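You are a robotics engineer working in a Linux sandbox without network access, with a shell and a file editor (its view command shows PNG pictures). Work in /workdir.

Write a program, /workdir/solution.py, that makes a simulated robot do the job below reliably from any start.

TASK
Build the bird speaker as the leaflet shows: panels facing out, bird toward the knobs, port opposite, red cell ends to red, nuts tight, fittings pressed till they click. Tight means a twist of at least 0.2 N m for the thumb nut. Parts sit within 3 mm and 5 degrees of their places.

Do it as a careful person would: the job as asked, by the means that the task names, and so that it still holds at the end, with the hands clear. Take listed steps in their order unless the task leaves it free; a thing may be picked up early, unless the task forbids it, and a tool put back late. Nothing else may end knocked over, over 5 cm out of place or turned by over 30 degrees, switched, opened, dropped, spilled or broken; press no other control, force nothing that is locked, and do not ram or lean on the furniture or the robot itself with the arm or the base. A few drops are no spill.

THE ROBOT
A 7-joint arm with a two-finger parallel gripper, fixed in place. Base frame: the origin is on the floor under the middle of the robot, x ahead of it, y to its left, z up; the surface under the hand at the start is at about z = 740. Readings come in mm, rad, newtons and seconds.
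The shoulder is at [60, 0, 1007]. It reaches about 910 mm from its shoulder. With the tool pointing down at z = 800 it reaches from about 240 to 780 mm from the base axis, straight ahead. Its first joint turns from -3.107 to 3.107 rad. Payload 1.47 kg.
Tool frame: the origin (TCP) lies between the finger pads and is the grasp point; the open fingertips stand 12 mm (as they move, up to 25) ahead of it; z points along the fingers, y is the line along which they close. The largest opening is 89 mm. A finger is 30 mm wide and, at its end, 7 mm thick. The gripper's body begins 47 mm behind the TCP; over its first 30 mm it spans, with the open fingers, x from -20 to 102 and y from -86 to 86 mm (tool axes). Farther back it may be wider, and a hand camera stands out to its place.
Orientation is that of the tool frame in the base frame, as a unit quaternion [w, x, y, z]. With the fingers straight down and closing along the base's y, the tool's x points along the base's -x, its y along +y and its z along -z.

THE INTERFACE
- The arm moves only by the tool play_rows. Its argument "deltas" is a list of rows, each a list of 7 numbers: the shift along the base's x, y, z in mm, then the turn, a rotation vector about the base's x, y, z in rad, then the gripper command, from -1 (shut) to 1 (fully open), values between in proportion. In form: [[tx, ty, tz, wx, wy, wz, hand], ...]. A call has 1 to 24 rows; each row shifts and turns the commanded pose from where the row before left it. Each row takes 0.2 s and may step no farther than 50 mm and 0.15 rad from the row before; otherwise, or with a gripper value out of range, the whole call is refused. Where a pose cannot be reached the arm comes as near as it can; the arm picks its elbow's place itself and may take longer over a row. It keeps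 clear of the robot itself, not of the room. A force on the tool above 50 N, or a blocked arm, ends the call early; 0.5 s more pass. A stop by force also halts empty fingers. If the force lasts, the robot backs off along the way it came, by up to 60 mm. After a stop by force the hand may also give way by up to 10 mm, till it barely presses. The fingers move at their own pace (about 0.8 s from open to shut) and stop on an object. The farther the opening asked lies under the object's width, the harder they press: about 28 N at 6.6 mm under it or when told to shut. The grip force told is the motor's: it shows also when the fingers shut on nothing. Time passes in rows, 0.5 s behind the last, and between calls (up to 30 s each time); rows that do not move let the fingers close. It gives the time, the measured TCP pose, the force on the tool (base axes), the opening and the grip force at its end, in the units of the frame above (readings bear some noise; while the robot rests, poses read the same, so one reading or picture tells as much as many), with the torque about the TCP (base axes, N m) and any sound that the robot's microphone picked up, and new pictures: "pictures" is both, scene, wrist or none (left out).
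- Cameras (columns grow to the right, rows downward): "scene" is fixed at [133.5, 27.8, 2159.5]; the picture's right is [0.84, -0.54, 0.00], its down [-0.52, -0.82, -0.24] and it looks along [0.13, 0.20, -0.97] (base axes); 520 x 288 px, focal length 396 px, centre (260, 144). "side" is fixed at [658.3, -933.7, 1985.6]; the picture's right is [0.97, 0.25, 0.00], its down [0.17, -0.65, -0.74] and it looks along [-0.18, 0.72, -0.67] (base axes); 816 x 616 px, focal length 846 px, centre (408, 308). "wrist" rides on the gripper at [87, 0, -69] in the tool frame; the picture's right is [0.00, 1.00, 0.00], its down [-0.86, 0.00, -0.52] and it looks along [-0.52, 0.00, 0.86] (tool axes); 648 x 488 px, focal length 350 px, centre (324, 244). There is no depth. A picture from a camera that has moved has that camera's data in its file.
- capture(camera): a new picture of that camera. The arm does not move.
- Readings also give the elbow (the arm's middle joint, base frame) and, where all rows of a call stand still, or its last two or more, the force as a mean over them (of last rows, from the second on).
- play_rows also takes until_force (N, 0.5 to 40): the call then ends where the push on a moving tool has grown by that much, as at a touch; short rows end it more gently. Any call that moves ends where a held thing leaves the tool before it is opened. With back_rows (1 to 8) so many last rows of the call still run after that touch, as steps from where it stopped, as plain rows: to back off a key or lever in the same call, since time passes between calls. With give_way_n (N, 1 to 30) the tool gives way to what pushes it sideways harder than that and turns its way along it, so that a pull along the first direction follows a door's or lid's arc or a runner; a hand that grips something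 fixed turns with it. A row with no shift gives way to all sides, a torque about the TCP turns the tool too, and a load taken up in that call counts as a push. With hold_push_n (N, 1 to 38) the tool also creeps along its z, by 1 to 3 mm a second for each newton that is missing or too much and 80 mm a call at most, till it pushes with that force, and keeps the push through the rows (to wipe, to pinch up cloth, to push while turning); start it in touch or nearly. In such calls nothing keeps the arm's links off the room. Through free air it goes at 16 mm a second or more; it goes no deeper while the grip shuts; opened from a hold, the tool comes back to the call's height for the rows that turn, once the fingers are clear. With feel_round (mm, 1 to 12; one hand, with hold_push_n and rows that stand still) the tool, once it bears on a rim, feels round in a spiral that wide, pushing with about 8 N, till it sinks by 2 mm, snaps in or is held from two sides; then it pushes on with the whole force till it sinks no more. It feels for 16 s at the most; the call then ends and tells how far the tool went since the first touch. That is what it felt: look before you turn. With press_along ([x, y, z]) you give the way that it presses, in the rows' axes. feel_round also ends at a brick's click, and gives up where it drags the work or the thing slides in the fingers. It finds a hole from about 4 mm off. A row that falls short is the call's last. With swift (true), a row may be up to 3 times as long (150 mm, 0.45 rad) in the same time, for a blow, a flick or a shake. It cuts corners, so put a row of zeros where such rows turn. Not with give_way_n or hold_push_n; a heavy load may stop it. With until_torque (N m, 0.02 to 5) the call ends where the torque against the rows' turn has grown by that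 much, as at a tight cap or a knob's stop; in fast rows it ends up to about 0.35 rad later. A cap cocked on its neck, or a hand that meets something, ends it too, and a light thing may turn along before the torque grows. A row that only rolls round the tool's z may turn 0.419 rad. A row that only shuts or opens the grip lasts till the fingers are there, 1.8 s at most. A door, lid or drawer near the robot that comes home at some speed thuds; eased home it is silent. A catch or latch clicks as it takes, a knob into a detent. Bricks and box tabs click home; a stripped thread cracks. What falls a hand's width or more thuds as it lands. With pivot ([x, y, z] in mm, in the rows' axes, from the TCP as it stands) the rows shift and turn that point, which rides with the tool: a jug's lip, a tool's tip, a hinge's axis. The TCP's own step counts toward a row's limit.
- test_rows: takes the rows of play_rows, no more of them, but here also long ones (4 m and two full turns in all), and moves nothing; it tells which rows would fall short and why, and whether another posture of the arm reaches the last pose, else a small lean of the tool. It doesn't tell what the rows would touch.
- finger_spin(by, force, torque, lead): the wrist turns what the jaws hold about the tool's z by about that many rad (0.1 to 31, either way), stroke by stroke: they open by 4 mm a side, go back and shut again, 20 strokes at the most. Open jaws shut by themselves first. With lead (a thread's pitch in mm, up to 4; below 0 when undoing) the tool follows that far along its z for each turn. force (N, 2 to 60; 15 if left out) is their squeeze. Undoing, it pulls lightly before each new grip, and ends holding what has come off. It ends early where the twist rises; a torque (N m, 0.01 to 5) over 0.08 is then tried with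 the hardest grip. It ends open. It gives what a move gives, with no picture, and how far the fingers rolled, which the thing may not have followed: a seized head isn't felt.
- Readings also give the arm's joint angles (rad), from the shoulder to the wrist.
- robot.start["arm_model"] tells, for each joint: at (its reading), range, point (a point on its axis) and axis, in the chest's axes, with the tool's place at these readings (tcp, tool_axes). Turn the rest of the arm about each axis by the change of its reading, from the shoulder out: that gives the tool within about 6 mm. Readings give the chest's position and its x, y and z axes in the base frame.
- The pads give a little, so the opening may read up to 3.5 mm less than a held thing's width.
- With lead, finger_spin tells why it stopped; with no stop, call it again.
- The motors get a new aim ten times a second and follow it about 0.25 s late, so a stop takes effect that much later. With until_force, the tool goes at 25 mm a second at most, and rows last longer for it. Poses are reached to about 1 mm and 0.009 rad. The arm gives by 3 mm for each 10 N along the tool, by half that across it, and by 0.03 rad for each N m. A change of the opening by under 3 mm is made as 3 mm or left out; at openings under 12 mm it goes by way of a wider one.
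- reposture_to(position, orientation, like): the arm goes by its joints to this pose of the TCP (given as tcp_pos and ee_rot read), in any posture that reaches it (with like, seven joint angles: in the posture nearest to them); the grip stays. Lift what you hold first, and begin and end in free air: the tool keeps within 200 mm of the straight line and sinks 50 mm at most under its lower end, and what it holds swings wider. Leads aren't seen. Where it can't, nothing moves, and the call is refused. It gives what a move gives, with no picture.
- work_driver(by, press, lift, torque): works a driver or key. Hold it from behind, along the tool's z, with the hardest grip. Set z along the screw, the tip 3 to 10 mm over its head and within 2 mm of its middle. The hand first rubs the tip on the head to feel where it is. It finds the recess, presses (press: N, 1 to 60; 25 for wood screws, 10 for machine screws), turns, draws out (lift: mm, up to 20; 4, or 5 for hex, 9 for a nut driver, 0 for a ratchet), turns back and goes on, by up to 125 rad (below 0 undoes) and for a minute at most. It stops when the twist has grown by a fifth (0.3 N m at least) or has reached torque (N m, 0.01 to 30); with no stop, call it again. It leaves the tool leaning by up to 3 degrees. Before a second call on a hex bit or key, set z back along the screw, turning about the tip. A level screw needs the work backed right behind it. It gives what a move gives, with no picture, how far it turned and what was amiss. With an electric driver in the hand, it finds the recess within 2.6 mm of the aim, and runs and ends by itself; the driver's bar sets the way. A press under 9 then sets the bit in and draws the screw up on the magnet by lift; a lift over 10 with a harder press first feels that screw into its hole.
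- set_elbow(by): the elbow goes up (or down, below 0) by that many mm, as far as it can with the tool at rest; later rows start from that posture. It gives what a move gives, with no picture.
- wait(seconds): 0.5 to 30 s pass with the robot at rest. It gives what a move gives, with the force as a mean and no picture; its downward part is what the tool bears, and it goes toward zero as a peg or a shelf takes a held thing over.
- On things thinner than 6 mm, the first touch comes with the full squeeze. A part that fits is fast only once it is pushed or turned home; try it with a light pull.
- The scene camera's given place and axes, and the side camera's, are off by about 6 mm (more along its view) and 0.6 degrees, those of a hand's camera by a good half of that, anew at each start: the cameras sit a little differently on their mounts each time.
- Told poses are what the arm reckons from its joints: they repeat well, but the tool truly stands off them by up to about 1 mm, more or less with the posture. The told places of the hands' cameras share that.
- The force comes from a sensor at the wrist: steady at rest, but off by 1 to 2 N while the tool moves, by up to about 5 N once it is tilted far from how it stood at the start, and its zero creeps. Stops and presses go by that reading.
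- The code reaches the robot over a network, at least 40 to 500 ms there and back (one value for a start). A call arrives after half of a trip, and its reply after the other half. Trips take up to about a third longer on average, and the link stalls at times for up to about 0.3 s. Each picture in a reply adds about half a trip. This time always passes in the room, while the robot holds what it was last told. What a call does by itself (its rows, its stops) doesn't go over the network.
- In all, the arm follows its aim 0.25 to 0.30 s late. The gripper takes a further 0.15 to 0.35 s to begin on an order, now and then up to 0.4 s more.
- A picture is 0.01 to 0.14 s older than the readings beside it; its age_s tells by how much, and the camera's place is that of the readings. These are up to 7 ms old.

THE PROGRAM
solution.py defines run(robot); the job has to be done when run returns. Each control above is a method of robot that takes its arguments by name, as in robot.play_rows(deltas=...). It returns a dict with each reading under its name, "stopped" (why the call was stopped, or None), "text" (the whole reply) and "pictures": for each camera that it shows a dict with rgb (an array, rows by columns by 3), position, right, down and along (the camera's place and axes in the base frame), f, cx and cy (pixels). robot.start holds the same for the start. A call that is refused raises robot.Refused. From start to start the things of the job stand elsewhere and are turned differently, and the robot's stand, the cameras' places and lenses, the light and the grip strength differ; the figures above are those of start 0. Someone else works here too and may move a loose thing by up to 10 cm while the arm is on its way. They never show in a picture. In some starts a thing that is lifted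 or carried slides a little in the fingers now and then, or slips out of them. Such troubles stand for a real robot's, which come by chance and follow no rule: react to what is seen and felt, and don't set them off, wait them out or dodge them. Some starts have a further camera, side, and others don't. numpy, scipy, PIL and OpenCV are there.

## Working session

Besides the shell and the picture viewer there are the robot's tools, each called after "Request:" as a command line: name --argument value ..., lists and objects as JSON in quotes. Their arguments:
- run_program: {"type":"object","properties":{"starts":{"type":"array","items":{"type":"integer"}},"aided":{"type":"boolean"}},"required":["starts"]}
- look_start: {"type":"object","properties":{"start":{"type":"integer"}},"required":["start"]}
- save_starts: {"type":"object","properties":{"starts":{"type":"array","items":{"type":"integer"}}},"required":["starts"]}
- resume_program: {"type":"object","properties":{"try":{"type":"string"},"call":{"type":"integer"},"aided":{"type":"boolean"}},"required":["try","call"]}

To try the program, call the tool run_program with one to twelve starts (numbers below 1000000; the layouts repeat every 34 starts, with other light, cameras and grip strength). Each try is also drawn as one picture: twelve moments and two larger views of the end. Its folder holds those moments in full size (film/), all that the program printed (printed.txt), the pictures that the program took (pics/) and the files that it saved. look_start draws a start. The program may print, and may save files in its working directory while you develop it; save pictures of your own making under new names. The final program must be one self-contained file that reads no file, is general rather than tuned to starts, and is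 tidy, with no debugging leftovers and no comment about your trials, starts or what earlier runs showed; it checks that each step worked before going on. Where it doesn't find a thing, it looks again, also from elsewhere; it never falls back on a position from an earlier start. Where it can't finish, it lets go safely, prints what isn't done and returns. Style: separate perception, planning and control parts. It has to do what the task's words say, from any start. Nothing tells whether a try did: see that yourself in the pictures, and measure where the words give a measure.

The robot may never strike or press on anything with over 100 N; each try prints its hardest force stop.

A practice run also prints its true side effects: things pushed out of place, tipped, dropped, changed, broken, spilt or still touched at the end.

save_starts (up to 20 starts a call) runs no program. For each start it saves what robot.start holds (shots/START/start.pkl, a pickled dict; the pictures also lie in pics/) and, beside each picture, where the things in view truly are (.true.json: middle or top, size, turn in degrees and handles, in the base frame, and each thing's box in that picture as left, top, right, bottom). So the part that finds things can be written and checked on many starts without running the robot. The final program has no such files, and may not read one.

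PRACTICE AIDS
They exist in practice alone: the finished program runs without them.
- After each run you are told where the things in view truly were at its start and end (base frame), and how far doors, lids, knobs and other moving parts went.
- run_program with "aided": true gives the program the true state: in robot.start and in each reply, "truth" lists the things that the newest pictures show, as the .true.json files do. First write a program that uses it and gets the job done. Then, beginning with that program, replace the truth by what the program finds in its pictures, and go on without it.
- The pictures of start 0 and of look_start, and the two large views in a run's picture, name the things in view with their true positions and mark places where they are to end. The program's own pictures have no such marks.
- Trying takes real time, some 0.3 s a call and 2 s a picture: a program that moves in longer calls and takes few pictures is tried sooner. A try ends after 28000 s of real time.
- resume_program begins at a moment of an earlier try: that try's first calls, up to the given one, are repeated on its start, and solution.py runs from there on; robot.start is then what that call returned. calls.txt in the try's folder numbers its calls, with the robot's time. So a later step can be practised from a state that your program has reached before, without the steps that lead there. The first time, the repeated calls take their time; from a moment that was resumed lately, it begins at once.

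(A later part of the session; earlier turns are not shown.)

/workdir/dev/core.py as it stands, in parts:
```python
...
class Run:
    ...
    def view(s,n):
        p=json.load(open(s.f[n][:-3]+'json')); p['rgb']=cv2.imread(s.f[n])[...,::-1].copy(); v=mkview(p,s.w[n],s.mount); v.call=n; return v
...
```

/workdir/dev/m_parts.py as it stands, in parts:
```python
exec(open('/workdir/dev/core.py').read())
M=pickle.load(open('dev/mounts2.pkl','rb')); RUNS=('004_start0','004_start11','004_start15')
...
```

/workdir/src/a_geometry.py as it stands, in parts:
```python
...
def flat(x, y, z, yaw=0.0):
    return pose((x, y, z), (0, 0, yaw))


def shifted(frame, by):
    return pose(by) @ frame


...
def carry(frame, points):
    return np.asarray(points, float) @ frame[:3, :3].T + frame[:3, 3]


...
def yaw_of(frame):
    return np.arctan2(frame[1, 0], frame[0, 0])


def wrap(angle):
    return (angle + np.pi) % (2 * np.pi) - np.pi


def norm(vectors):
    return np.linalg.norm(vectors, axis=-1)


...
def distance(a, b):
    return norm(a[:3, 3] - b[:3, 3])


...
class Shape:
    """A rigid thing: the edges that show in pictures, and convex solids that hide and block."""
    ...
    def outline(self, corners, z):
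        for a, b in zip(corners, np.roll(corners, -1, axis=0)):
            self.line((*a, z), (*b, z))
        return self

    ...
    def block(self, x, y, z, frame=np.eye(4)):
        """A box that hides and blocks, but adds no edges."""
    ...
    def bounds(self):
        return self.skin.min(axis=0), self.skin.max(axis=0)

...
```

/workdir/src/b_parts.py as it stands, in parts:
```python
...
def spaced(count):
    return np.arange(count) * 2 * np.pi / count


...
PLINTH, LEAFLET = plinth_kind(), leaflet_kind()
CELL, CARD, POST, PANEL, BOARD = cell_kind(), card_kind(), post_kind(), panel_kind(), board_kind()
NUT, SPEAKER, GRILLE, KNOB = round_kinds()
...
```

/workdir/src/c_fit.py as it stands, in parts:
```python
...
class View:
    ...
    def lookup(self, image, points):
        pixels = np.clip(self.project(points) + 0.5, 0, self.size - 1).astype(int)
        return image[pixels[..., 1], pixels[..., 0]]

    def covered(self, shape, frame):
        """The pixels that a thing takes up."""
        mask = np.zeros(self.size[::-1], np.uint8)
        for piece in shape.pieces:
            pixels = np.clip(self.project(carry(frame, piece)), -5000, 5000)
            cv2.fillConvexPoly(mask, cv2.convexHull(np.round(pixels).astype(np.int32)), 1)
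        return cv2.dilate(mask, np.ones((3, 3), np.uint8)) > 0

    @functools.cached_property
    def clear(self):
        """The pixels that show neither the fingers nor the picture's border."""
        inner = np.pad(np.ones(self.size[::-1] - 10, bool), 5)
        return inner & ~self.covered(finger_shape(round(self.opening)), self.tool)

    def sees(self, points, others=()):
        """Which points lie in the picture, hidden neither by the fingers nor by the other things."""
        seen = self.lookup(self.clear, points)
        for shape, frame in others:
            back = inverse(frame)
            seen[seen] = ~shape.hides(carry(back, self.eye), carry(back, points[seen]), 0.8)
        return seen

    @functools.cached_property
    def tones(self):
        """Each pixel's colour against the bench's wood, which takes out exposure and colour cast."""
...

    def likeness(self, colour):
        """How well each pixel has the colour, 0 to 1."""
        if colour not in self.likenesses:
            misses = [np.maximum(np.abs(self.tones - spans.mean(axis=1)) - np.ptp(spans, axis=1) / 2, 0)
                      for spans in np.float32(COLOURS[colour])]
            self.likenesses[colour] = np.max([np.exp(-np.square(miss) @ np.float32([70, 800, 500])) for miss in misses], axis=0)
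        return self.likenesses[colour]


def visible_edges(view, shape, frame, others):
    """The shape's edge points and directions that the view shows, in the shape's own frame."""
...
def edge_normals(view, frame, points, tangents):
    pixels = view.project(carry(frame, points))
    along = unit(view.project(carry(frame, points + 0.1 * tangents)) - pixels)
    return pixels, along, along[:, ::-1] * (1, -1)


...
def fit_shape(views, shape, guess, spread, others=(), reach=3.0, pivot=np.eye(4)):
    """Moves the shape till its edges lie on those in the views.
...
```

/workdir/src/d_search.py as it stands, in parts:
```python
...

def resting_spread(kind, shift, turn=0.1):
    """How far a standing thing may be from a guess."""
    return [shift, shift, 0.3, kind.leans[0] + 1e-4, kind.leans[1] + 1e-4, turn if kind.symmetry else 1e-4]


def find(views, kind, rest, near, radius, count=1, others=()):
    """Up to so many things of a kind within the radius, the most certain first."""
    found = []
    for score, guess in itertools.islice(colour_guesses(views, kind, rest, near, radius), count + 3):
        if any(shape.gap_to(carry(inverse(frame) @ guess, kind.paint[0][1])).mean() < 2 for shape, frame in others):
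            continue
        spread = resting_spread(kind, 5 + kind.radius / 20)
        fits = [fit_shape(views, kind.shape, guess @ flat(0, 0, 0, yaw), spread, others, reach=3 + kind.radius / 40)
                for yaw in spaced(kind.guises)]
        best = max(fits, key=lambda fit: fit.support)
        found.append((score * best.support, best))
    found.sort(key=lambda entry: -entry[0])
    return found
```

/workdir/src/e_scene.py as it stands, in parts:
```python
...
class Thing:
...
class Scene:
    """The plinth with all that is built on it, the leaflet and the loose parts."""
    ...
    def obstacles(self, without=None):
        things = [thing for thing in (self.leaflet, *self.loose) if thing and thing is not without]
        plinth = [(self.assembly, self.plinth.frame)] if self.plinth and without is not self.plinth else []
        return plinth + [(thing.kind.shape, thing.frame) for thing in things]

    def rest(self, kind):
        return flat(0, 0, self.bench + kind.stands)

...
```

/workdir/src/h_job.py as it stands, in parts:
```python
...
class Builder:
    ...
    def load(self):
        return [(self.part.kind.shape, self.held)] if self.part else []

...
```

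Request:
run_program --starts '[34,2,3,39,7,9,46,19]' --aided true

```text
start 34: the program ran to its end; ended at 97 s after 21 calls; force stops 0; side effects: none; picture: runs/008_start34/film.png
truly, at the start (base frame, mm): speaker plinth middle [351.0, 387.0, 809.0], turned 163.0 degrees; corner post middle [12.0, 581.0, 796.0], turned -45.0 degrees; corner post middle [91.0, 584.0, 796.0], turned -154.0 degrees; corner post middle [152.0, 522.0, 796.0], turned 104.0 degrees; corner post middle [140.0, 454.0, 796.0], turned -45.0 degrees; bird panel middle [104.0, 631.0, 793.0], turned -45.0 degrees; port panel middle [193.0, 550.0, 793.0], turned -45.0 degrees; rosette panel middle [167.0, 695.0, 793.0], turned -45.0 degrees; rosette panel middle [252.0, 610.0, 793.0], turned -45.0 degrees; top board middle [599.0, 236.0, 761.0], turned -52.0 degrees; small loudspeaker middle [700.0, 169.0, 764.0], turned -52.0 degrees; brass grille middle [643.0, 122.0, 752.0], turned -52.0 degrees; amplifier card middle [484.0, 200.0, 771.0], turned -52.0 degrees; battery cell middle [548.0, 144.0, 755.0], turned -52.0 degrees; wooden knob middle [594.0, 75.0, 754.0], turned -52.0 degrees; battery cell middle [521.0, 123.0, 755.0], turned -52.0 degrees
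truly, at the end (base frame, mm): speaker plinth middle [351.0, 387.0, 809.0], turned 163.0 degrees; corner post middle [12.0, 581.0, 796.0], turned -45.0 degrees; corner post middle [91.0, 584.0, 796.0], turned -154.0 degrees; corner post middle [152.0, 522.0, 796.0], turned 104.0 degrees; corner post middle [140.0, 454.0, 796.0], turned -45.0 degrees; bird panel middle [104.0, 631.0, 793.0], turned -45.0 degrees; port panel middle [193.0, 550.0, 793.0], turned -45.0 degrees; rosette panel middle [167.0, 695.0, 793.0], turned -45.0 degrees; rosette panel middle [252.0, 610.0, 793.0], turned -45.0 degrees; top board middle [599.0, 236.0, 761.0], turned -52.0 degrees; small loudspeaker middle [700.0, 169.0, 764.0], turned -52.0 degrees; brass grille middle [643.0, 122.0, 752.0], turned -52.0 degrees; amplifier card middle [484.0, 200.0, 771.0], turned -52.0 degrees; battery cell middle [548.0, 144.0, 755.0], turned -52.0 degrees; wooden knob middle [594.0, 75.0, 754.0], turned -52.0 degrees; battery cell middle [521.0, 123.0, 755.0], turned -52.0 degrees
built 0

start 2: the program ran to its end; ended at 70 s after 17 calls; force stops 0; side effects: none; picture: runs/008_start2/film.png
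truly, at the start (base frame, mm): speaker plinth middle [447.0, 499.0, 809.0], turned -57.0 degrees; corner post middle [61.0, 711.0, 796.0], turned -44.0 degrees; corner post middle [104.0, 669.0, 796.0], turned 46.0 degrees; corner post middle [146.0, 628.0, 796.0], turned 46.0 degrees; corner post middle [189.0, 586.0, 796.0], turned -44.0 degrees; bird panel middle [152.0, 762.0, 793.0], turned -44.0 degrees; port panel middle [241.0, 682.0, 793.0], turned -44.0 degrees; rosette panel middle [214.0, 826.0, 793.0], turned -44.0 degrees; rosette panel middle [300.0, 742.0, 793.0], turned -44.0 degrees; top board middle [650.0, 335.0, 761.0], turned -48.0 degrees; small loudspeaker middle [754.0, 273.0, 764.0], turned -48.0 degrees; brass grille middle [700.0, 223.0, 752.0], turned -48.0 degrees; amplifier card middle [537.0, 292.0, 771.0], turned -48.0 degrees; battery cell middle [604.0, 240.0, 755.0], turned -49.0 degrees; wooden knob middle [653.0, 173.0, 754.0], turned -48.0 degrees; battery cell middle [578.0, 218.0, 755.0], turned -49.0 degrees
truly, at the end (base frame, mm): speaker plinth middle [447.0, 499.0, 809.0], turned -57.0 degrees; corner post middle [61.0, 711.0, 796.0], turned -44.0 degrees; corner post middle [104.0, 669.0, 796.0], turned 46.0 degrees; corner post middle [146.0, 628.0, 796.0], turned 46.0 degrees; corner post middle [189.0, 586.0, 796.0], turned -44.0 degrees; bird panel middle [152.0, 762.0, 793.0], turned -44.0 degrees; port panel middle [241.0, 682.0, 793.0], turned -44.0 degrees; rosette panel middle [214.0, 826.0, 793.0], turned -44.0 degrees; rosette panel middle [300.0, 742.0, 793.0], turned -44.0 degrees; top board middle [650.0, 335.0, 761.0], turned -48.0 degrees; small loudspeaker middle [754.0, 273.0, 764.0], turned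 -48.0 degrees; brass grille middle [700.0, 223.0, 752.0], turned -48.0 degrees; amplifier card middle [537.0, 292.0, 771.0], turned -48.0 degrees; battery cell middle [604.0, 240.0, 755.0], turned -49.0 degrees; wooden knob middle [653.0, 173.0, 754.0], turned -48.0 degrees; battery cell middle [578.0, 218.0, 755.0], turned -49.0 degrees
built 0

start 3: the program ran to its end; ended at 79 s after 17 calls; force stops 0; side effects: none; picture: runs/008_start3/film.png
truly, at the start (base frame, mm): speaker plinth middle [246.0, 407.0, 809.0], turned 95.0 degrees; corner post middle [-88.0, 616.0, 796.0], turned -42.0 degrees; corner post middle [-34.0, 650.0, 796.0], turned -17.0 degrees; corner post middle [16.0, 590.0, 796.0], turned 1.0 degrees; corner post middle [45.0, 495.0, 796.0], turned -42.0 degrees; bird panel middle [1.0, 670.0, 793.0], turned -42.0 degrees; port panel middle [93.0, 593.0, 793.0], turned -42.0 degrees; rosette panel middle [61.0, 736.0, 793.0], turned -42.0 degrees; rosette panel middle [150.0, 656.0, 793.0], turned -42.0 degrees; top board middle [493.0, 276.0, 761.0], turned -41.0 degrees; small loudspeaker middle [604.0, 228.0, 764.0], turned -41.0 degrees; brass grille middle [557.0, 171.0, 752.0], turned -41.0 degrees; amplifier card middle [387.0, 219.0, 771.0], turned -41.0 degrees; battery cell middle [459.0, 176.0, 755.0], turned -41.0 degrees; wooden knob middle [517.0, 116.0, 754.0], turned -41.0 degrees; battery cell middle [437.0, 150.0, 755.0], turned -41.0 degrees
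truly, at the end (base frame, mm): speaker plinth middle [246.0, 407.0, 809.0], turned 95.0 degrees; corner post middle [-88.0, 616.0, 796.0], turned -42.0 degrees; corner post middle [-34.0, 650.0, 796.0], turned -17.0 degrees; corner post middle [16.0, 590.0, 796.0], turned 1.0 degrees; corner post middle [45.0, 495.0, 796.0], turned -42.0 degrees; bird panel middle [1.0, 670.0, 793.0], turned -42.0 degrees; port panel middle [93.0, 593.0, 793.0], turned -42.0 degrees; rosette panel middle [61.0, 736.0, 793.0], turned -42.0 degrees; rosette panel middle [150.0, 656.0, 793.0], turned -42.0 degrees; top board middle [493.0, 276.0, 761.0], turned -41.0 degrees; small loudspeaker middle [604.0, 228.0, 764.0], turned -41.0 degrees; brass grille middle [557.0, 171.0, 752.0], turned -41.0 degrees; amplifier card middle [387.0, 219.0, 771.0], turned -41.0 degrees; battery cell middle [459.0, 176.0, 755.0], turned -41.0 degrees; wooden knob middle [517.0, 116.0, 754.0], turned -41.0 degrees; battery cell middle [437.0, 150.0, 755.0], turned -41.0 degrees
built 0

start 39: the program ran to its end; ended at 69 s after 17 calls; force stops 0; side effects: none; picture: runs/008_start39/film.png
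truly, at the start (base frame, mm): speaker plinth middle [349.0, 526.0, 809.0], turned -59.0 degrees; corner post middle [-14.0, 716.0, 796.0], turned -51.0 degrees; corner post middle [80.0, 676.0, 796.0], turned 131.0 degrees; corner post middle [45.0, 719.0, 796.0], turned -167.0 degrees; corner post middle [100.0, 577.0, 796.0], turned -51.0 degrees; bird panel middle [82.0, 756.0, 793.0], turned -51.0 degrees; port panel middle [162.0, 666.0, 793.0], turned -51.0 degrees; rosette panel middle [151.0, 813.0, 793.0], turned -51.0 degrees; rosette panel middle [227.0, 720.0, 793.0], turned -51.0 degrees; top board middle [527.0, 361.0, 761.0], turned -50.0 degrees; small loudspeaker middle [629.0, 296.0, 764.0], turned -50.0 degrees; brass grille middle [573.0, 247.0, 752.0], turned -50.0 degrees; amplifier card middle [413.0, 322.0, 771.0], turned -50.0 degrees; battery cell middle [477.0, 268.0, 755.0], turned -51.0 degrees; wooden knob middle [524.0, 199.0, 754.0], turned -50.0 degrees; battery cell middle [451.0, 246.0, 755.0], turned -51.0 degrees
truly, at the end (base frame, mm): speaker plinth middle [349.0, 526.0, 809.0], turned -59.0 degrees; corner post middle [-14.0, 716.0, 796.0], turned -51.0 degrees; corner post middle [80.0, 676.0, 796.0], turned 131.0 degrees; corner post middle [45.0, 719.0, 796.0], turned -167.0 degrees; corner post middle [100.0, 577.0, 796.0], turned -51.0 degrees; bird panel middle [82.0, 756.0, 793.0], turned -51.0 degrees; port panel middle [162.0, 666.0, 793.0], turned -51.0 degrees; rosette panel middle [151.0, 813.0, 793.0], turned -51.0 degrees; rosette panel middle [227.0, 720.0, 793.0], turned -51.0 degrees; top board middle [527.0, 361.0, 761.0], turned -50.0 degrees; small loudspeaker middle [629.0, 296.0, 764.0], turned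 -50.0 degrees; brass grille middle [573.0, 247.0, 752.0], turned -50.0 degrees; amplifier card middle [413.0, 322.0, 771.0], turned -50.0 degrees; battery cell middle [477.0, 268.0, 755.0], turned -51.0 degrees; wooden knob middle [524.0, 199.0, 754.0], turned -50.0 degrees; battery cell middle [451.0, 246.0, 755.0], turned -51.0 degrees
built 0

start 7: the program ran to its end; ended at 63 s after 16 calls; force stops 0; side effects: none; picture: runs/008_start7/film.png
truly, at the start (base frame, mm): speaker plinth middle [457.0, 489.0, 809.0], turned 60.0 degrees; corner post middle [111.0, 696.0, 796.0], turned -46.0 degrees; corner post middle [225.0, 628.0, 796.0], turned -128.0 degrees; corner post middle [198.0, 671.0, 796.0], turned 172.0 degrees; corner post middle [237.0, 567.0, 796.0], turned -46.0 degrees; bird panel middle [204.0, 744.0, 793.0], turned -46.0 degrees; port panel middle [291.0, 662.0, 793.0], turned -46.0 degrees; rosette panel middle [268.0, 807.0, 793.0], turned -46.0 degrees; rosette panel middle [352.0, 721.0, 793.0], turned -46.0 degrees; top board middle [679.0, 330.0, 761.0], turned -38.0 degrees; small loudspeaker middle [792.0, 288.0, 764.0], turned -38.0 degrees; brass grille middle [748.0, 229.0, 752.0], turned -38.0 degrees; amplifier card middle [576.0, 268.0, 771.0], turned -38.0 degrees; battery cell middle [650.0, 229.0, 755.0], turned -38.0 degrees; wooden knob middle [711.0, 172.0, 754.0], turned -38.0 degrees; battery cell middle [629.0, 202.0, 755.0], turned -38.0 degrees
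truly, at the end (base frame, mm): speaker plinth middle [457.0, 489.0, 809.0], turned 60.0 degrees; corner post middle [111.0, 696.0, 796.0], turned -46.0 degrees; corner post middle [225.0, 628.0, 796.0], turned -128.0 degrees; corner post middle [198.0, 671.0, 796.0], turned 172.0 degrees; corner post middle [237.0, 567.0, 796.0], turned -46.0 degrees; bird panel middle [204.0, 744.0, 793.0], turned -46.0 degrees; port panel middle [291.0, 662.0, 793.0], turned -46.0 degrees; rosette panel middle [268.0, 807.0, 793.0], turned -46.0 degrees; rosette panel middle [352.0, 721.0, 793.0], turned -46.0 degrees; top board middle [679.0, 330.0, 761.0], turned -38.0 degrees; small loudspeaker middle [792.0, 288.0, 764.0], turned -38.0 degrees; brass grille middle [748.0, 229.0, 752.0], turned -38.0 degrees; amplifier card middle [576.0, 268.0, 771.0], turned -38.0 degrees; battery cell middle [650.0, 229.0, 755.0], turned -38.0 degrees; wooden knob middle [711.0, 172.0, 754.0], turned -38.0 degrees; battery cell middle [629.0, 202.0, 755.0], turned -38.0 degrees
built 0

start 9: the program ran to its end; ended at 76 s after 18 calls; force stops 0; side effects: none; picture: runs/008_start9/film.png
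truly, at the start (base frame, mm): speaker plinth middle [294.0, 437.0, 809.0], turned -144.0 degrees; corner post middle [-76.0, 624.0, 796.0], turned -45.0 degrees; corner post middle [-33.0, 582.0, 796.0], turned 45.0 degrees; corner post middle [1.0, 631.0, 796.0], turned 38.0 degrees; corner post middle [52.0, 497.0, 796.0], turned -45.0 degrees; bird panel middle [16.0, 674.0, 793.0], turned -45.0 degrees; port panel middle [105.0, 593.0, 793.0], turned -45.0 degrees; rosette panel middle [80.0, 737.0, 793.0], turned -45.0 degrees; rosette panel middle [164.0, 652.0, 793.0], turned -45.0 degrees; top board middle [475.0, 257.0, 761.0], turned -42.0 degrees; small loudspeaker middle [585.0, 208.0, 764.0], turned -42.0 degrees; brass grille middle [538.0, 152.0, 752.0], turned -42.0 degrees; amplifier card middle [368.0, 202.0, 771.0], turned -42.0 degrees; battery cell middle [440.0, 158.0, 755.0], turned -42.0 degrees; wooden knob middle [497.0, 97.0, 754.0], turned -42.0 degrees; battery cell middle [417.0, 132.0, 755.0], turned -42.0 degrees
truly, at the end (base frame, mm): speaker plinth middle [294.0, 437.0, 809.0], turned -144.0 degrees; corner post middle [-76.0, 624.0, 796.0], turned -45.0 degrees; corner post middle [-33.0, 582.0, 796.0], turned 45.0 degrees; corner post middle [1.0, 631.0, 796.0], turned 38.0 degrees; corner post middle [52.0, 497.0, 796.0], turned -45.0 degrees; bird panel middle [16.0, 674.0, 793.0], turned -45.0 degrees; port panel middle [105.0, 593.0, 793.0], turned -45.0 degrees; rosette panel middle [80.0, 737.0, 793.0], turned -45.0 degrees; rosette panel middle [164.0, 652.0, 793.0], turned -45.0 degrees; top board middle [475.0, 257.0, 761.0], turned -42.0 degrees; small loudspeaker middle [585.0, 208.0, 764.0], turned -42.0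 degrees; brass grille middle [538.0, 152.0, 752.0], turned -42.0 degrees; amplifier card middle [368.0, 202.0, 771.0], turned -42.0 degrees; battery cell middle [440.0, 158.0, 755.0], turned -42.0 degrees; wooden knob middle [497.0, 97.0, 754.0], turned -42.0 degrees; battery cell middle [417.0, 132.0, 755.0], turned -42.0 degrees
built 0

start 46: the program ran to its end; ended at 74 s after 18 calls; force stops 0; side effects: none; picture: runs/008_start46/film.png
truly, at the start (base frame, mm): speaker plinth middle [325.0, 337.0, 809.0], turned 134.0 degrees; corner post middle [7.0, 565.0, 796.0], turned -43.0 degrees; corner post middle [51.0, 524.0, 796.0], turned 47.0 degrees; corner post middle [146.0, 519.0, 796.0], turned 144.0 degrees; corner post middle [139.0, 443.0, 796.0], turned -43.0 degrees; bird panel middle [97.0, 618.0, 793.0], turned -43.0 degrees; port panel middle [189.0, 540.0, 793.0], turned -43.0 degrees; rosette panel middle [158.0, 684.0, 793.0], turned -43.0 degrees; rosette panel middle [246.0, 602.0, 793.0], turned -43.0 degrees; top board middle [572.0, 191.0, 761.0], turned -52.0 degrees; small loudspeaker middle [671.0, 122.0, 764.0], turned -52.0 degrees; brass grille middle [614.0, 75.0, 752.0], turned -52.0 degrees; amplifier card middle [456.0, 156.0, 771.0], turned -52.0 degrees; battery cell middle [519.0, 100.0, 755.0], turned -53.0 degrees; wooden knob middle [563.0, 29.0, 754.0], turned -52.0 degrees; battery cell middle [492.0, 79.0, 755.0], turned -53.0 degrees
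truly, at the end (base frame, mm): speaker plinth middle [325.0, 337.0, 809.0], turned 134.0 degrees; corner post middle [7.0, 565.0, 796.0], turned -43.0 degrees; corner post middle [51.0, 524.0, 796.0], turned 47.0 degrees; corner post middle [146.0, 519.0, 796.0], turned 144.0 degrees; corner post middle [139.0, 443.0, 796.0], turned -43.0 degrees; bird panel middle [97.0, 618.0, 793.0], turned -43.0 degrees; port panel middle [189.0, 540.0, 793.0], turned -43.0 degrees; rosette panel middle [158.0, 684.0, 793.0], turned -43.0 degrees; rosette panel middle [246.0, 602.0, 793.0], turned -43.0 degrees; top board middle [572.0, 191.0, 761.0], turned -52.0 degrees; small loudspeaker middle [671.0, 122.0, 764.0], turned -52.0 degrees; brass grille middle [614.0, 75.0, 752.0], turned -52.0 degrees; amplifier card middle [456.0, 156.0, 771.0], turned -52.0 degrees; battery cell middle [519.0, 100.0, 755.0], turned -53.0 degrees; wooden knob middle [563.0, 29.0, 754.0], turned -52.0 degrees; battery cell middle [492.0, 79.0, 755.0], turned -53.0 degrees
built 0

start 19: the program ran to its end; ended at 75 s after 17 calls; force stops 0; side effects: none; picture: runs/008_start19/film.png
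truly, at the start (base frame, mm): speaker plinth middle [417.0, 368.0, 809.0], turned 152.0 degrees; corner post middle [46.0, 532.0, 796.0], turned -44.0 degrees; corner post middle [104.0, 564.0, 796.0], turned -48.0 degrees; corner post middle [174.0, 472.0, 796.0], turned -46.0 degrees; corner post middle [175.0, 407.0, 796.0], turned -44.0 degrees; bird panel middle [137.0, 583.0, 793.0], turned -44.0 degrees; port panel middle [227.0, 504.0, 793.0], turned -44.0 degrees; rosette panel middle [199.0, 648.0, 793.0], turned -44.0 degrees; rosette panel middle [286.0, 564.0, 793.0], turned -44.0 degrees; top board middle [630.0, 187.0, 761.0], turned -44.0 degrees; small loudspeaker middle [738.0, 134.0, 764.0], turned -44.0 degrees; brass grille middle [688.0, 79.0, 752.0], turned -44.0 degrees; amplifier card middle [521.0, 136.0, 771.0], turned -44.0 degrees; battery cell middle [591.0, 89.0, 755.0], turned -44.0 degrees; wooden knob middle [645.0, 26.0, 754.0], turned -44.0 degrees; battery cell middle [567.0, 65.0, 755.0], turned -44.0 degrees
truly, at the end (base frame, mm): speaker plinth middle [417.0, 368.0, 809.0], turned 152.0 degrees; corner post middle [46.0, 532.0, 796.0], turned -44.0 degrees; corner post middle [104.0, 564.0, 796.0], turned -48.0 degrees; corner post middle [174.0, 472.0, 796.0], turned -46.0 degrees; corner post middle [175.0, 407.0, 796.0], turned -44.0 degrees; bird panel middle [137.0, 583.0, 793.0], turned -44.0 degrees; port panel middle [227.0, 504.0, 793.0], turned -44.0 degrees; rosette panel middle [199.0, 648.0, 793.0], turned -44.0 degrees; rosette panel middle [286.0, 564.0, 793.0], turned -44.0 degrees; top board middle [630.0, 187.0, 761.0], turned -44.0 degrees; small loudspeaker middle [738.0, 134.0, 764.0], turned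 -44.0 degrees; brass grille middle [688.0, 79.0, 752.0], turned -44.0 degrees; amplifier card middle [521.0, 136.0, 771.0], turned -44.0 degrees; battery cell middle [591.0, 89.0, 755.0], turned -44.0 degrees; wooden knob middle [645.0, 26.0, 754.0], turned -44.0 degrees; battery cell middle [567.0, 65.0, 755.0], turned -44.0 degrees
built 0
```

```bash
cd /workdir && head -qn1 runs/008*/log.txt; python3 -c "
import pickle; print(list(pickle.load(open('runs/008_start7/widths.pkl','rb'))))"; python3 dev/ov.py 008_start7 11 12 13 14 15 16 -s .5 -r
```

```text
10 calibration 0.67 [1.4 3.9 0.4 | -2 -6 -2] 739.80
10 calibration 0.70 [-0.2 -1.5 -4.5 | -3 -2 0] 739.70
10 calibration 0.70 [1.5 -1.5 -2.0 | -1 -0 -1] 740.12
13 calibration 0.62 [1.1 1.6 9.1 | -1 -1 1] 739.83
10 calibration 0.54 [-1.6 1.3 1.9 | 1 1 3] 740.38
10 calibration 0.75 [-0.8 -1.4 -4.6 | 2 -4 0] 740.61
10 calibration 0.65 [2.8 -2.6 4.4 | -4 4 1] 740.05
10 calibration 0.70 [1.9 -2.8 1.8 | 4 0 7] 740.13
[4, 5, 6, 7, 8, 9, 10, 11, 12, 13, 14, 15, 16]
```

View /workdir/v/m.png

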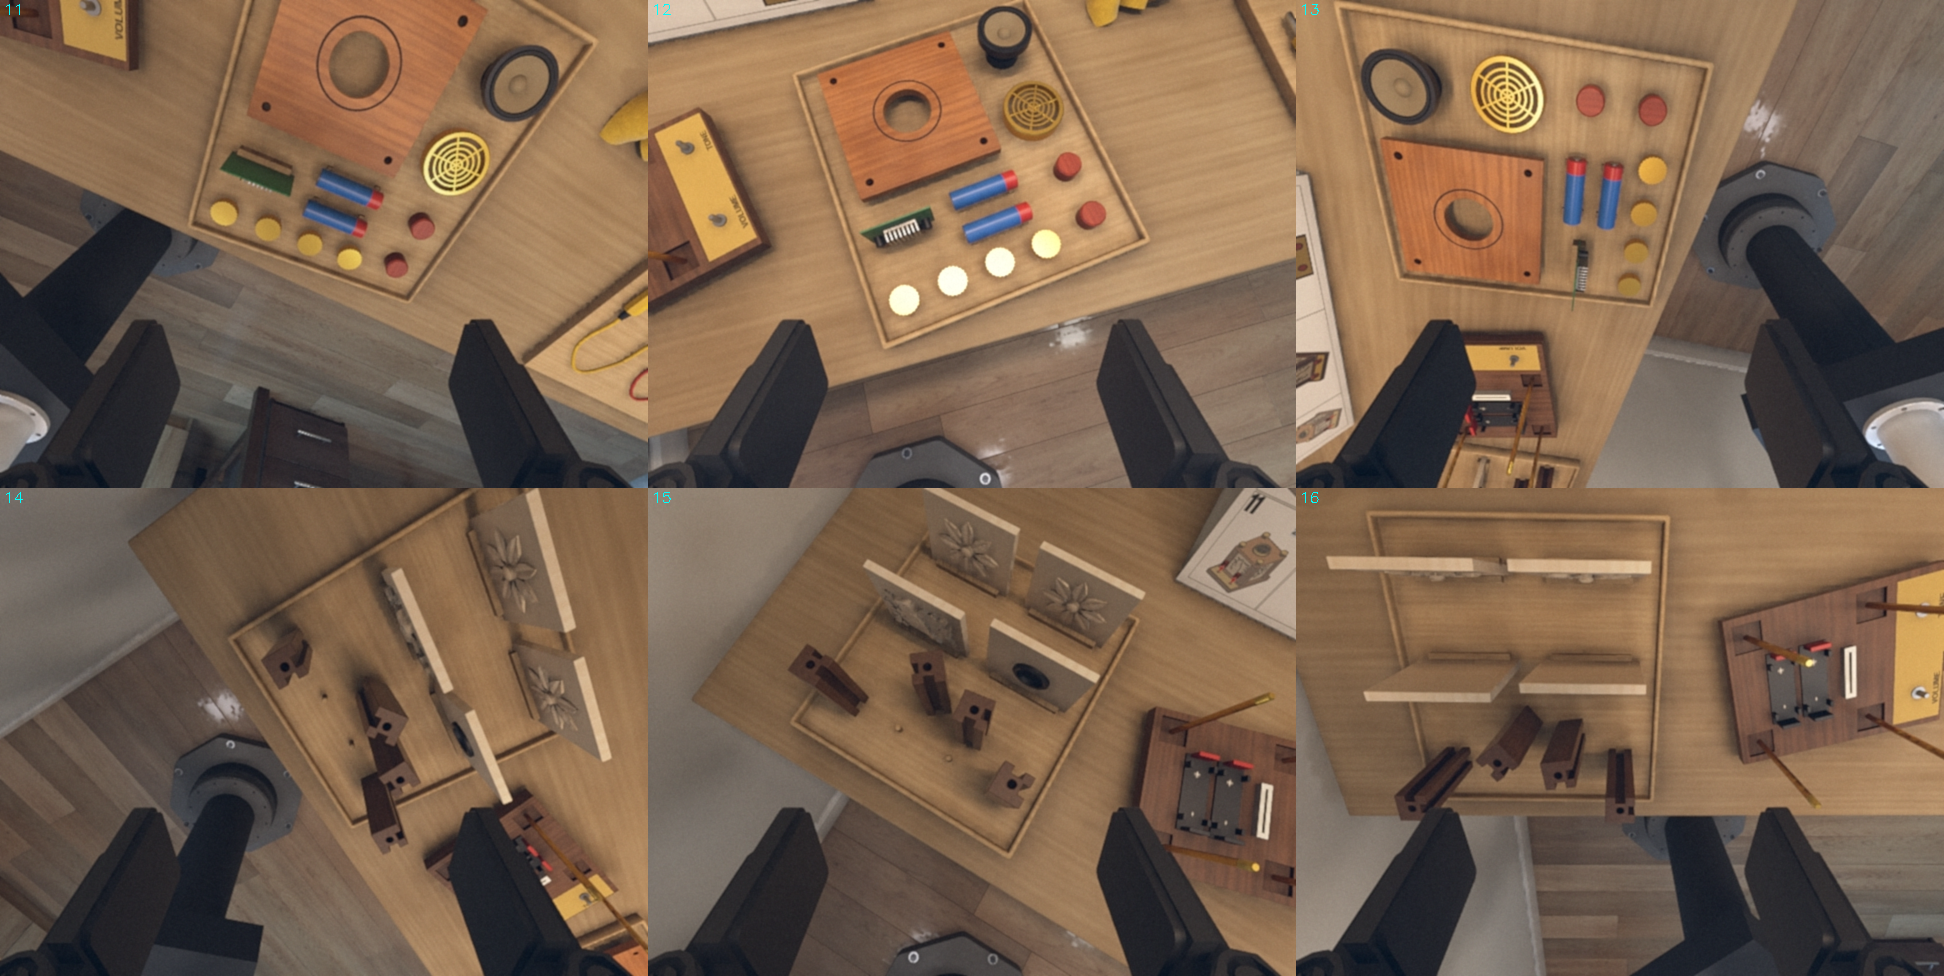

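```bash
cd /workdir && cat > dev/t2.py <<'E'
exec(open('/workdir/dev/core.py').read())
def truth_of(start):
    T={}
    for f in glob.glob(f'/workdir/shots/{start%34}/pics/*.true.json'):
        for t in json.load(open(f))['things']: T[(t['name'],tuple(t['centre']))]=t
    return list(T.values())
NAMES={'cell':'battery','amplifier card':'ampl','post':'corner','panel':'panel','top board':'top b','loudspeaker':'small l','grille':'brass g','knob':'wooden k'}
def report(kind,frames,T):
    out=[]
    C=[t for t in T if kind.name in NAMES and NAMES[kind.name] in t['name']]
    for sc,fit in frames:
        c=carry(fit.frame,(kind.shape.bounds[0]+kind.shape.bounds[1])/2)
        if C:
            t=min(C,key=lambda t:norm(t['centre'][:2]-c[:2]))
            out.append('%.2f/%.2f d%.0f y%.0f'%(sc,fit.support,norm(t['centre'][:2]-c[:2]),np.degrees(wrap(yaw_of(fit.frame)-np.radians(t['yaw']))) if kind.symmetry else 0))
        else: out.append('%.2f/%.2f'%(sc,fit.support))
    return kind.name[:6]+': '+', '.join(out)
E
cat > dev/t3.py <<'E'
exec(open('/workdir/dev/t2.py').read())
for d in sorted(glob.glob('/workdir/runs/008*'))[int(sys.argv[1])::2]:
    R=Run(d.split('/')[-1]); st=R.states[0]; V=[R.view(n) for n in R.w]; T=truth_of(int(d.split('start')[1]))
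    S=Scene(); S.bench=st['bench']; S.plinth=Thing(PLINTH,st['plinth']['frame']); S.leaflet=Thing(LEAFLET,st['leaflet']['frame'])
    print(d); t0=time.time(); L=[]
    for vs,ks in ((V[-6:-3],((BOARD,1),(CELL,2),(CARD,1),(SPEAKER,1),(GRILLE,1),(NUT,4),(KNOB,2))),(V[-3:],((PANEL,4),(POST,4)))):
        near=np.mean([v.eye for v in vs],0)
        for k,n in ks:
            F=find(vs,k,S.rest(k),near,300,n,S.obstacles()); L.append(report(k,F[:n+1],T))
            for _,f in F[:n]: S.loose.append(Thing(k,f.frame))
    print(' | '.join(L),'%.1f s'%(time.time()-t0))
E
(python3 dev/t3.py 0 > /tmp/a & python3 dev/t3.py 1 > /tmp/b; wait); cat /tmp/a /tmp/b
```

```text
/workdir/runs/008_start19
top bo: 0.74/0.79 d2 y90, 0.08/0.23 d73 y91 | cell: 0.72/0.78 d2 y-0, 0.71/0.77 d1 y-0, 0.11/0.26 d24 y-74 | amplif: 0.42/0.68 d2 y-0, 0.18/0.42 d18 y-1 | loudsp: 0.70/0.82 d2 y0, 0.18/0.32 d380 y0 | grille: 0.59/0.78 d2 y0, 0.08/0.18 d156 y0 | thumb : 0.71/0.79, 0.70/0.79, 0.68/0.76, 0.66/0.78, 0.44/0.78 | knob: 0.65/0.75 d53 y0, 0.65/0.74 d2 y0, 0.37/0.75 d53 y0 | panel: 0.70/0.75 d2 y0, 0.70/0.74 d2 y-0, 0.67/0.72 d1 y0, 0.61/0.66 d5 y-180, 0.36/0.50 d47 y180 | post: 0.39/0.69 d1 y-0, 0.37/0.76 d1 y-0, 0.33/0.65 d2 y1, 0.27/0.47 d5 y157, 0.20/0.43 d10 y45 9.5 s
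/workdir/runs/008_start3
top bo: 0.74/0.78 d2 y90, 0.07/0.21 d77 y115 | cell: 0.76/0.83 d3 y-0, 0.74/0.82 d3 y-0, 0.14/0.29 d20 y65 | amplif: 0.48/0.70 d2 y-0, 0.19/0.43 d22 y5 | loudsp: 0.70/0.82 d2 y0, 0.06/0.16 d391 y0 | grille: 0.55/0.75 d3 y0, 0.09/0.21 d202 y0 | thumb : 0.70/0.79, 0.70/0.78, 0.69/0.78, 0.66/0.75, 0.44/0.77 | knob: 0.71/0.78 d3 y0, 0.67/0.76 d54 y0, 0.13/0.29 d51 y0 | panel: 0.77/0.81 d2 y180, 0.66/0.73 d2 y180, 0.61/0.67 d1 y180, 0.57/0.60 d7 y-0, 0.33/0.40 d33 y180 | post: 0.46/0.79 d3 y92, 0.44/0.76 d2 y0, 0.42/0.71 d2 y-1, 0.26/0.54 d12 y4, 0.21/0.40 d8 y130 9.5 s
/workdir/runs/008_start39
top bo: 0.79/0.84 d0 y90, 0.08/0.24 d75 y99 | cell: 0.79/0.84 d1 y1, 0.79/0.86 d1 y1, 0.15/0.33 d23 y-70 | amplif: 0.43/0.72 d1 y-1, 0.14/0.40 d25 y-1 | loudsp: 0.73/0.87 d1 y0, 0.26/0.42 d342 y0 | grille: 0.58/0.78 d0 y0, 0.12/0.25 d196 y0 | thumb : 0.58/0.80, 0.56/0.77, 0.56/0.77, 0.54/0.74, 0.20/0.31 | knob: 0.68/0.79 d1 y0, 0.67/0.78 d51 y0 | panel: 0.58/0.60 d1 y1, 0.55/0.58 d3 y1, 0.54/0.59 d2 y1, 0.46/0.48 d2 y-180, 0.37/0.50 d43 y0 | post: 0.44/0.78 d2 y-0, 0.35/0.65 d1 y0, 0.30/0.54 d4 y-89, 0.29/0.62 d1 y1, 0.18/0.46 d14 y-105 7.4 s
/workdir/runs/008_start7
top bo: 0.67/0.72 d1 y90, 0.06/0.17 d76 y95 | cell: 0.65/0.72 d1 y-0, 0.64/0.70 d1 y-0 | amplif: 0.34/0.61 d1 y-0, 0.13/0.40 d21 y-1 | loudsp: 0.61/0.75 d1 y0, 0.05/0.14 d367 y0 | grille: 0.54/0.70 d1 y0 | thumb : 0.65/0.74, 0.63/0.70, 0.62/0.70, 0.61/0.69, 0.16/0.24 | knob: 0.59/0.68 d1 y0, 0.58/0.67 d53 y0, 0.35/0.67 d53 y0 | panel: 0.66/0.70 d1 y0, 0.63/0.67 d4 y-180, 0.58/0.62 d4 y-180, 0.55/0.57 d2 y0, 0.35/0.45 d38 y180 | post: 0.40/0.64 d1 y-1, 0.31/0.62 d0 y-1, 0.31/0.69 d1 y-3, 0.17/0.37 d3 y11, 0.13/0.31 d17 y92 6.0 s
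/workdir/runs/008_start2
top bo: 0.69/0.76 d1 y90, 0.07/0.22 d78 y91 | cell: 0.75/0.79 d2 y0, 0.73/0.79 d1 y1, 0.13/0.28 d21 y-70 | amplif: 0.42/0.66 d2 y-1, 0.15/0.42 d22 y-0 | loudsp: 0.71/0.82 d2 y0, 0.08/0.15 d428 y0 | grille: 0.61/0.76 d1 y0, 0.08/0.20 d160 y0 | thumb : 0.71/0.80, 0.69/0.76, 0.67/0.75, 0.64/0.72, 0.14/0.23 | knob: 0.67/0.76 d1 y0, 0.64/0.74 d51 y0, 0.39/0.74 d51 y0 | panel: 0.71/0.74 d5 y180, 0.65/0.69 d1 y-0, 0.64/0.68 d1 y-0, 0.50/0.53 d2 y180, 0.35/0.46 d43 y180 | post: 0.39/0.68 d1 y0, 0.29/0.50 d6 y-15, 0.21/0.49 d10 y-5, 0.18/0.38 d7 y-40, 0.15/0.34 d15 y81 7.1 s
/workdir/runs/008_start34
top bo: 0.73/0.78 d1 y91, 0.08/0.23 d80 y91 | cell: 0.73/0.78 d1 y1, 0.72/0.78 d1 y1, 0.13/0.29 d22 y-70 | amplif: 0.46/0.70 d1 y0, 0.21/0.45 d20 y1 | loudsp: 0.72/0.83 d1 y0, 0.17/0.34 d390 y0 | grille: 0.58/0.77 d1 y0, 0.10/0.29 d201 y0 | thumb : 0.71/0.79, 0.69/0.77, 0.69/0.77, 0.68/0.78, 0.18/0.32 | knob: 0.70/0.80 d53 y0, 0.70/0.80 d2 y0, 0.45/0.80 d53 y0 | panel: 0.74/0.78 d2 y0, 0.73/0.77 d5 y-180, 0.69/0.77 d2 y0, 0.64/0.71 d3 y0, 0.25/0.30 d190 y4 | post: 0.44/0.76 d1 y-2, 0.43/0.77 d1 y0, 0.41/0.77 d2 y-1, 0.31/0.51 d6 y124, 0.16/0.36 d9 y-48 10.2 s
/workdir/runs/008_start46
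top bo: 0.65/0.70 d2 y90, 0.10/0.28 d76 y91 | cell: 0.51/0.73 d3 y0, 0.45/0.56 d4 y-6, 0.20/0.40 d19 y-68 | amplif: 0.51/0.63 d2 y-1, 0.18/0.37 d24 y-1 | loudsp: 0.57/0.77 d1 y0, 0.18/0.36 d408 y0 | grille: 0.51/0.74 d1 y0 | thumb : 0.64/0.77, 0.62/0.73, 0.60/0.70 | knob: 0.15/0.29 d25 y0, 0.11/0.26 d58 y0, 0.09/0.22 d56 y0 | panel: 0.74/0.78 d1 y0, 0.71/0.76 d1 y0, 0.65/0.72 d2 y0, 0.61/0.77 d2 y0, 0.46/0.61 d45 y0 | post: 0.45/0.74 d1 y1, 0.43/0.77 d2 y1, 0.40/0.75 d1 y-89, 0.37/0.64 d1 y-91, 0.18/0.46 d18 y4 7.6 s
/workdir/runs/008_start9
top bo: 0.76/0.81 d1 y90, 0.11/0.30 d67 y90 | cell: 0.48/0.59 d9 y3, 0.42/0.67 d10 y-0, 0.19/0.38 d23 y-57 | amplif: 0.63/0.76 d2 y0, 0.29/0.51 d22 y-2 | loudsp: 0.66/0.79 d2 y0, 0.12/0.26 d324 y0 | grille: 0.53/0.71 d1 y0, 0.00/0.00 d525 y0 | thumb :  | knob: 0.00/0.00 d611 y0, 0.00/0.00 d602 y0, 0.00/0.00 d617 y0 | panel: 0.63/0.78 d0 y0, 0.62/0.77 d1 y0, 0.61/0.73 d3 y-180, 0.54/0.59 d3 y-180, 0.31/0.43 d26 y-180 | post: 0.46/0.77 d0 y-0, 0.41/0.82 d1 y1, 0.34/0.67 d1 y-0, 0.25/0.42 d4 y68, 0.17/0.39 d14 y17 10.4 s
```

```bash
cd /workdir && python3 - <<'E'
s=open('src/c_fit.py').read()
s=s.replace('''    def likeness(self, colour):''','''    @functools.cached_property
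    def grain(self):
        """Each pixel's edge strength, 0 to 1, as a vector at twice the angle of the edge's normal."""
        scale = 8 * np.sqrt(self.smooth.mean(axis=2, keepdims=True) + 20)
        right, down = (cv2.Sobel(self.smooth, cv2.CV_32F, *order) / scale for order in ((1, 0), (0, 1)))
        doubled = np.dstack([(right ** 2 - down ** 2).sum(axis=2), (2 * right * down).sum(axis=2)])
        return cv2.GaussianBlur(doubled / (norm(doubled)[..., None] + 0.2), (0, 0), 1.0)

    def likeness(self, colour):''')
open('src/c_fit.py','w').write(s)
s=open('src/d_search.py').read()
s=s.replace('''def resting_spread(''','''def edge_guesses(views, kind, guess, others, radius=12.0):
    """Poses round a guess, turned any way, at which the kind's edges meet edges in the views; the best first."""
    ticks = np.arange(-radius, radius + 0.1, 2.0)
    shifts = np.stack(np.meshgrid(ticks, ticks, [0.0]), -1).reshape(-1, 3)
    guesses = []
    for yaw in spaced(48):
        frame = shifted(flat(0, 0, 0, yaw) @ shifted(guess, -guess[:3, 3]), guess[:3, 3])
        met, count = np.zeros(len(shifts)), 5
        for view in views:
            points, tangents = (part[::2] for part in visible_edges(view, kind.shape, frame, others))
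            right, down = edge_normals(view, frame, points, tangents)[2].T
            grain = view.lookup(view.grain, shifts[:, None] + carry(frame, points))
            met += grain[..., 0] @ (right ** 2 - down ** 2) + grain[..., 1] @ (2 * right * down)
            count += len(points)
        guesses.append((met.max() / count, shifted(frame, shifts[np.argmax(met)])))
    scores = np.array([score for score, _ in guesses])
    peaks = np.flatnonzero((scores >= np.roll(scores, 1)) & (scores >= np.roll(scores, -1)))
    return [guesses[peak][1] for peak in sorted(peaks, key=lambda peak: -scores[peak])]


def resting_spread(''')
s=s.replace('''        fits = [fit_shape(views, kind.shape, guess @ flat(0, 0, 0, yaw), spread, others, reach=3 + kind.radius / 40)
                for yaw in spaced(kind.guises)]''','''        near_by = [other for other in others if distance(other[1], guess) < 250]
        starts = edge_guesses(views, kind, guess, near_by)[:4] if kind.guises > 1 else [guess]
        fits = [fit_shape(views, kind.shape, start, spread, near_by, reach=2 + kind.radius / 30) for start in starts]
        if kind.guises>2: print(np.round([f.support for f in fits],2),end=' ')''')
open('src/d_search.py','w').write(s)
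E
sed -i 's/((BOARD,1),(CELL,2),(CARD,1),(SPEAKER,1),(GRILLE,1),(NUT,4),(KNOB,2))/((CARD,1),)/' dev/t3.py
(python3 dev/t3.py 0 > /tmp/a & python3 dev/t3.py 1 > /tmp/b; wait); cat /tmp/a /tmp/b | sed 's/| panel[^|]*//'
```

```text
/workdir/runs/008_start19
[0.68 0.6  0.62 0.42] [0.69 0.64 0.65 0.56] [0.67 0.67 0.54 0.48] [0.75 0.7  0.63 0.58] [0.69 0.64 0.65 0.56] [0.68 0.6  0.39 0.62] [0.16 0.14 0.1  0.09] amplif: 0.42/0.68 d2 y-0, 0.22/0.53 d10 y179 | post: 0.39/0.68 d2 y-1, 0.39/0.69 d1 y-0, 0.37/0.75 d2 y1, 0.34/0.67 d2 y-88, 0.32/0.69 d1 y-0 10.3 s
/workdir/runs/008_start3
[0.7  0.67 0.6  0.51] [0.77 0.78 0.74 0.73] [0.78 0.63 0.74 0.51] [0.69 0.66 0.61 0.54] [0.79 0.77 0.73 0.74] [0.51 0.45 0.54 0.41] [0.71 0.67 0.6  0.51] amplif: 0.48/0.70 d2 y-0, 0.21/0.47 d7 y1 | post: 0.46/0.78 d3 y92, 0.45/0.78 d2 y-1, 0.42/0.70 d2 y-1, 0.38/0.79 d3 y92, 0.37/0.69 d2 y-1 10.0 s
/workdir/runs/008_start39
[0.6  0.59 0.57 0.51] [0.78 0.72 0.64 0.56] [0.66 0.59 0.6  0.52] [0.61 0.51 0.56 0.45] [0.55 0.44 0.42 0.45] [0.6  0.58 0.51 0.48] [0.54 0.51 0.48 0.45] amplif: 0.43/0.72 d1 y-0, 0.17/0.51 d8 y0 | post: 0.44/0.78 d2 y-0, 0.35/0.66 d1 y0, 0.34/0.60 d1 y-91, 0.29/0.61 d1 y1, 0.24/0.60 d1 y-90 8.1 s
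/workdir/runs/008_start7
[0.64 0.6  0.6  0.53] [0.62 0.51 0.53 0.43] [0.68 0.51 0.51 0.39] [0.69 0.6  0.57 0.43] [0.62 0.51 0.53 0.31] [0.18 0.19 0.19 0.18] [0.24 0.2  0.19 0.19] amplif: 0.34/0.61 d1 y-0, 0.16/0.50 d10 y179 | post: 0.40/0.64 d1 y-1, 0.32/0.68 d0 y-1, 0.31/0.62 d0 y-1, 0.31/0.69 d1 y-1, 0.25/0.62 d0 y-1 6.8 s
/workdir/runs/008_start2
[0.65 0.59 0.6  0.52] [0.68 0.58 0.53 0.44] [0.72 0.63 0.7  0.59] [0.68 0.58 0.53 0.44] [0.76 0.64 0.69 0.57] [0.16 0.13 0.14 0.14] [0.19 0.19 0.2  0.2 ] amplif: 0.42/0.66 d2 y-1, 0.24/0.66 d2 y-1 | post: 0.39/0.68 d1 y0, 0.38/0.65 d2 y-1, 0.34/0.72 d0 y-1, 0.33/0.76 d1 y-1, 0.31/0.68 d1 y0 7.9 s
/workdir/runs/008_start34
[0.78 0.69 0.63 0.49] [0.75 0.76 0.69 0.67] [0.77 0.72 0.66 0.59] [0.77 0.69 0.63 0.53] [0.77 0.68 0.63 0.53] [0.78 0.69 0.63 0.53] [0.42 0.34 0.37 0.33] amplif: 0.46/0.70 d1 y0, 0.33/0.70 d1 y0 | post: 0.46/0.78 d1 y1, 0.44/0.76 d1 y-2, 0.43/0.77 d1 y1, 0.41/0.77 d2 y-0, 0.34/0.77 d2 y-0 11.2 s
/workdir/runs/008_start46
[0.74 0.65 0.6  0.53] [0.63 0.69 0.64 0.55] [0.77 0.62 0.65 0.5 ] [0.78 0.75 0.67 0.61] [0.69 0.63 0.64 0.55] [0.78 0.74 0.67 0.61] [0.77 0.62 0.65 0.51] amplif: 0.51/0.63 d2 y-1, 0.37/0.67 d3 y3 | post: 0.45/0.74 d1 y1, 0.43/0.77 d2 y1, 0.42/0.78 d1 y1, 0.40/0.69 d1 y0, 0.31/0.78 d1 y1 8.8 s
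/workdir/runs/008_start9
[0.77 0.67 0.56 0.37] [0.75 0.58 0.57 0.4 ] [0.66 0.65 0.57 0.51] [0.82 0.71 0.67 0.57] [0.75 0.57 0.58 0.43] [0.83 0.71 0.67 0.57] [0.77 0.67 0.56 0.48] amplif: 0.63/0.75 d2 y-0, 0.43/0.75 d2 y-0 | post: 0.46/0.77 d0 y-0, 0.44/0.75 d1 y1, 0.41/0.82 d1 y0, 0.36/0.83 d1 y0, 0.34/0.66 d1 y0 11.6 s
```

```bash
cd /workdir && grep -n "print" src/*.py; cat > dev/t4.py <<'E'
exec(open('/workdir/dev/t2.py').read())
# groove direction from the top outline alone
side, groove, depth = 13.0, 4.5, 6.8
corners = [(-side, -side), (side, -side), (side, -groove), (depth, -groove), (depth, groove), (side, groove),(side, side), (groove, side), (groove, depth), (-groove, depth), (-groove, side), (-side, side)]
TOP=Shape(1.0).outline(corners,100).block((-1,1),(-1,1),(50,60))
def score(views,frame):
    tot=[]
    for v in views:
        P,T=TOP.points,TOP.tangents
        keep=v.sees(carry(frame,P))
        if keep.sum()<50: continue
        r,d=edge_normals(v,frame,P[keep],T[keep])[2].T
        g=v.lookup(v.grain,carry(frame,P[keep]))
        tot.append(np.mean(g[:,0]*(r*r-d*d)+g[:,1]*2*r*d))
    return np.mean(tot)
for d in sorted(glob.glob('/workdir/runs/008*'))[int(sys.argv[1])::2]:
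    R=Run(d.split('/')[-1]); st=R.states[0]; V=[R.view(n) for n in R.w][-3:]; T=truth_of(int(d.split('start')[1]))
    L=[]
    G=[flat(*t['centre'][:2],st['bench']+6,np.radians(t['yaw'])) for t in T if t['name']=='corner post']
    for g in G:
        f=fit_shape(V,POST.shape,g,resting_spread(POST,3,.03),[(POST.shape,o) for o in G if o is not g],reach=3)
        s=np.array([score(V,f.frame@flat(0,0,0,y)) for y in spaced(4)]); L.append('%.2f %+.2f'%(s[0],s[0]-s[1:].max()))
    print(d[-8:],' | '.join(L))
E
(python3 dev/t4.py 0 > /tmp/a & python3 dev/t4.py 1 > /tmp/b; wait); cat /tmp/a /tmp/b
```

```text
src/d_search.py:93:        if kind.guises>2: print(np.round([f.support for f in fits],2),end=' ')
_start19 0.57 +0.16 | 0.51 +0.14 | 0.60 +0.12 | 0.54 +0.14
8_start3 0.67 +0.11 | 0.56 +0.11 | 0.54 +0.16 | 0.55 +0.17
_start39 0.33 +0.02 | 0.45 +0.10 | 0.34 +0.09 | 0.49 +0.11
8_start7 0.56 +0.16 | 0.58 +0.15 | 0.55 +0.15 | 0.53 +0.12
8_start2 0.58 +0.15 | 0.53 +0.13 | 0.58 +0.15 | 0.60 +0.13
_start34 0.59 +0.17 | 0.51 +0.13 | 0.48 +0.15 | 0.56 +0.14
_start46 0.56 +0.13 | 0.57 +0.15 | 0.58 +0.12 | 0.61 +0.15
8_start9 0.56 +0.13 | 0.53 +0.14 | 0.45 +0.09 | 0.54 +0.12
```

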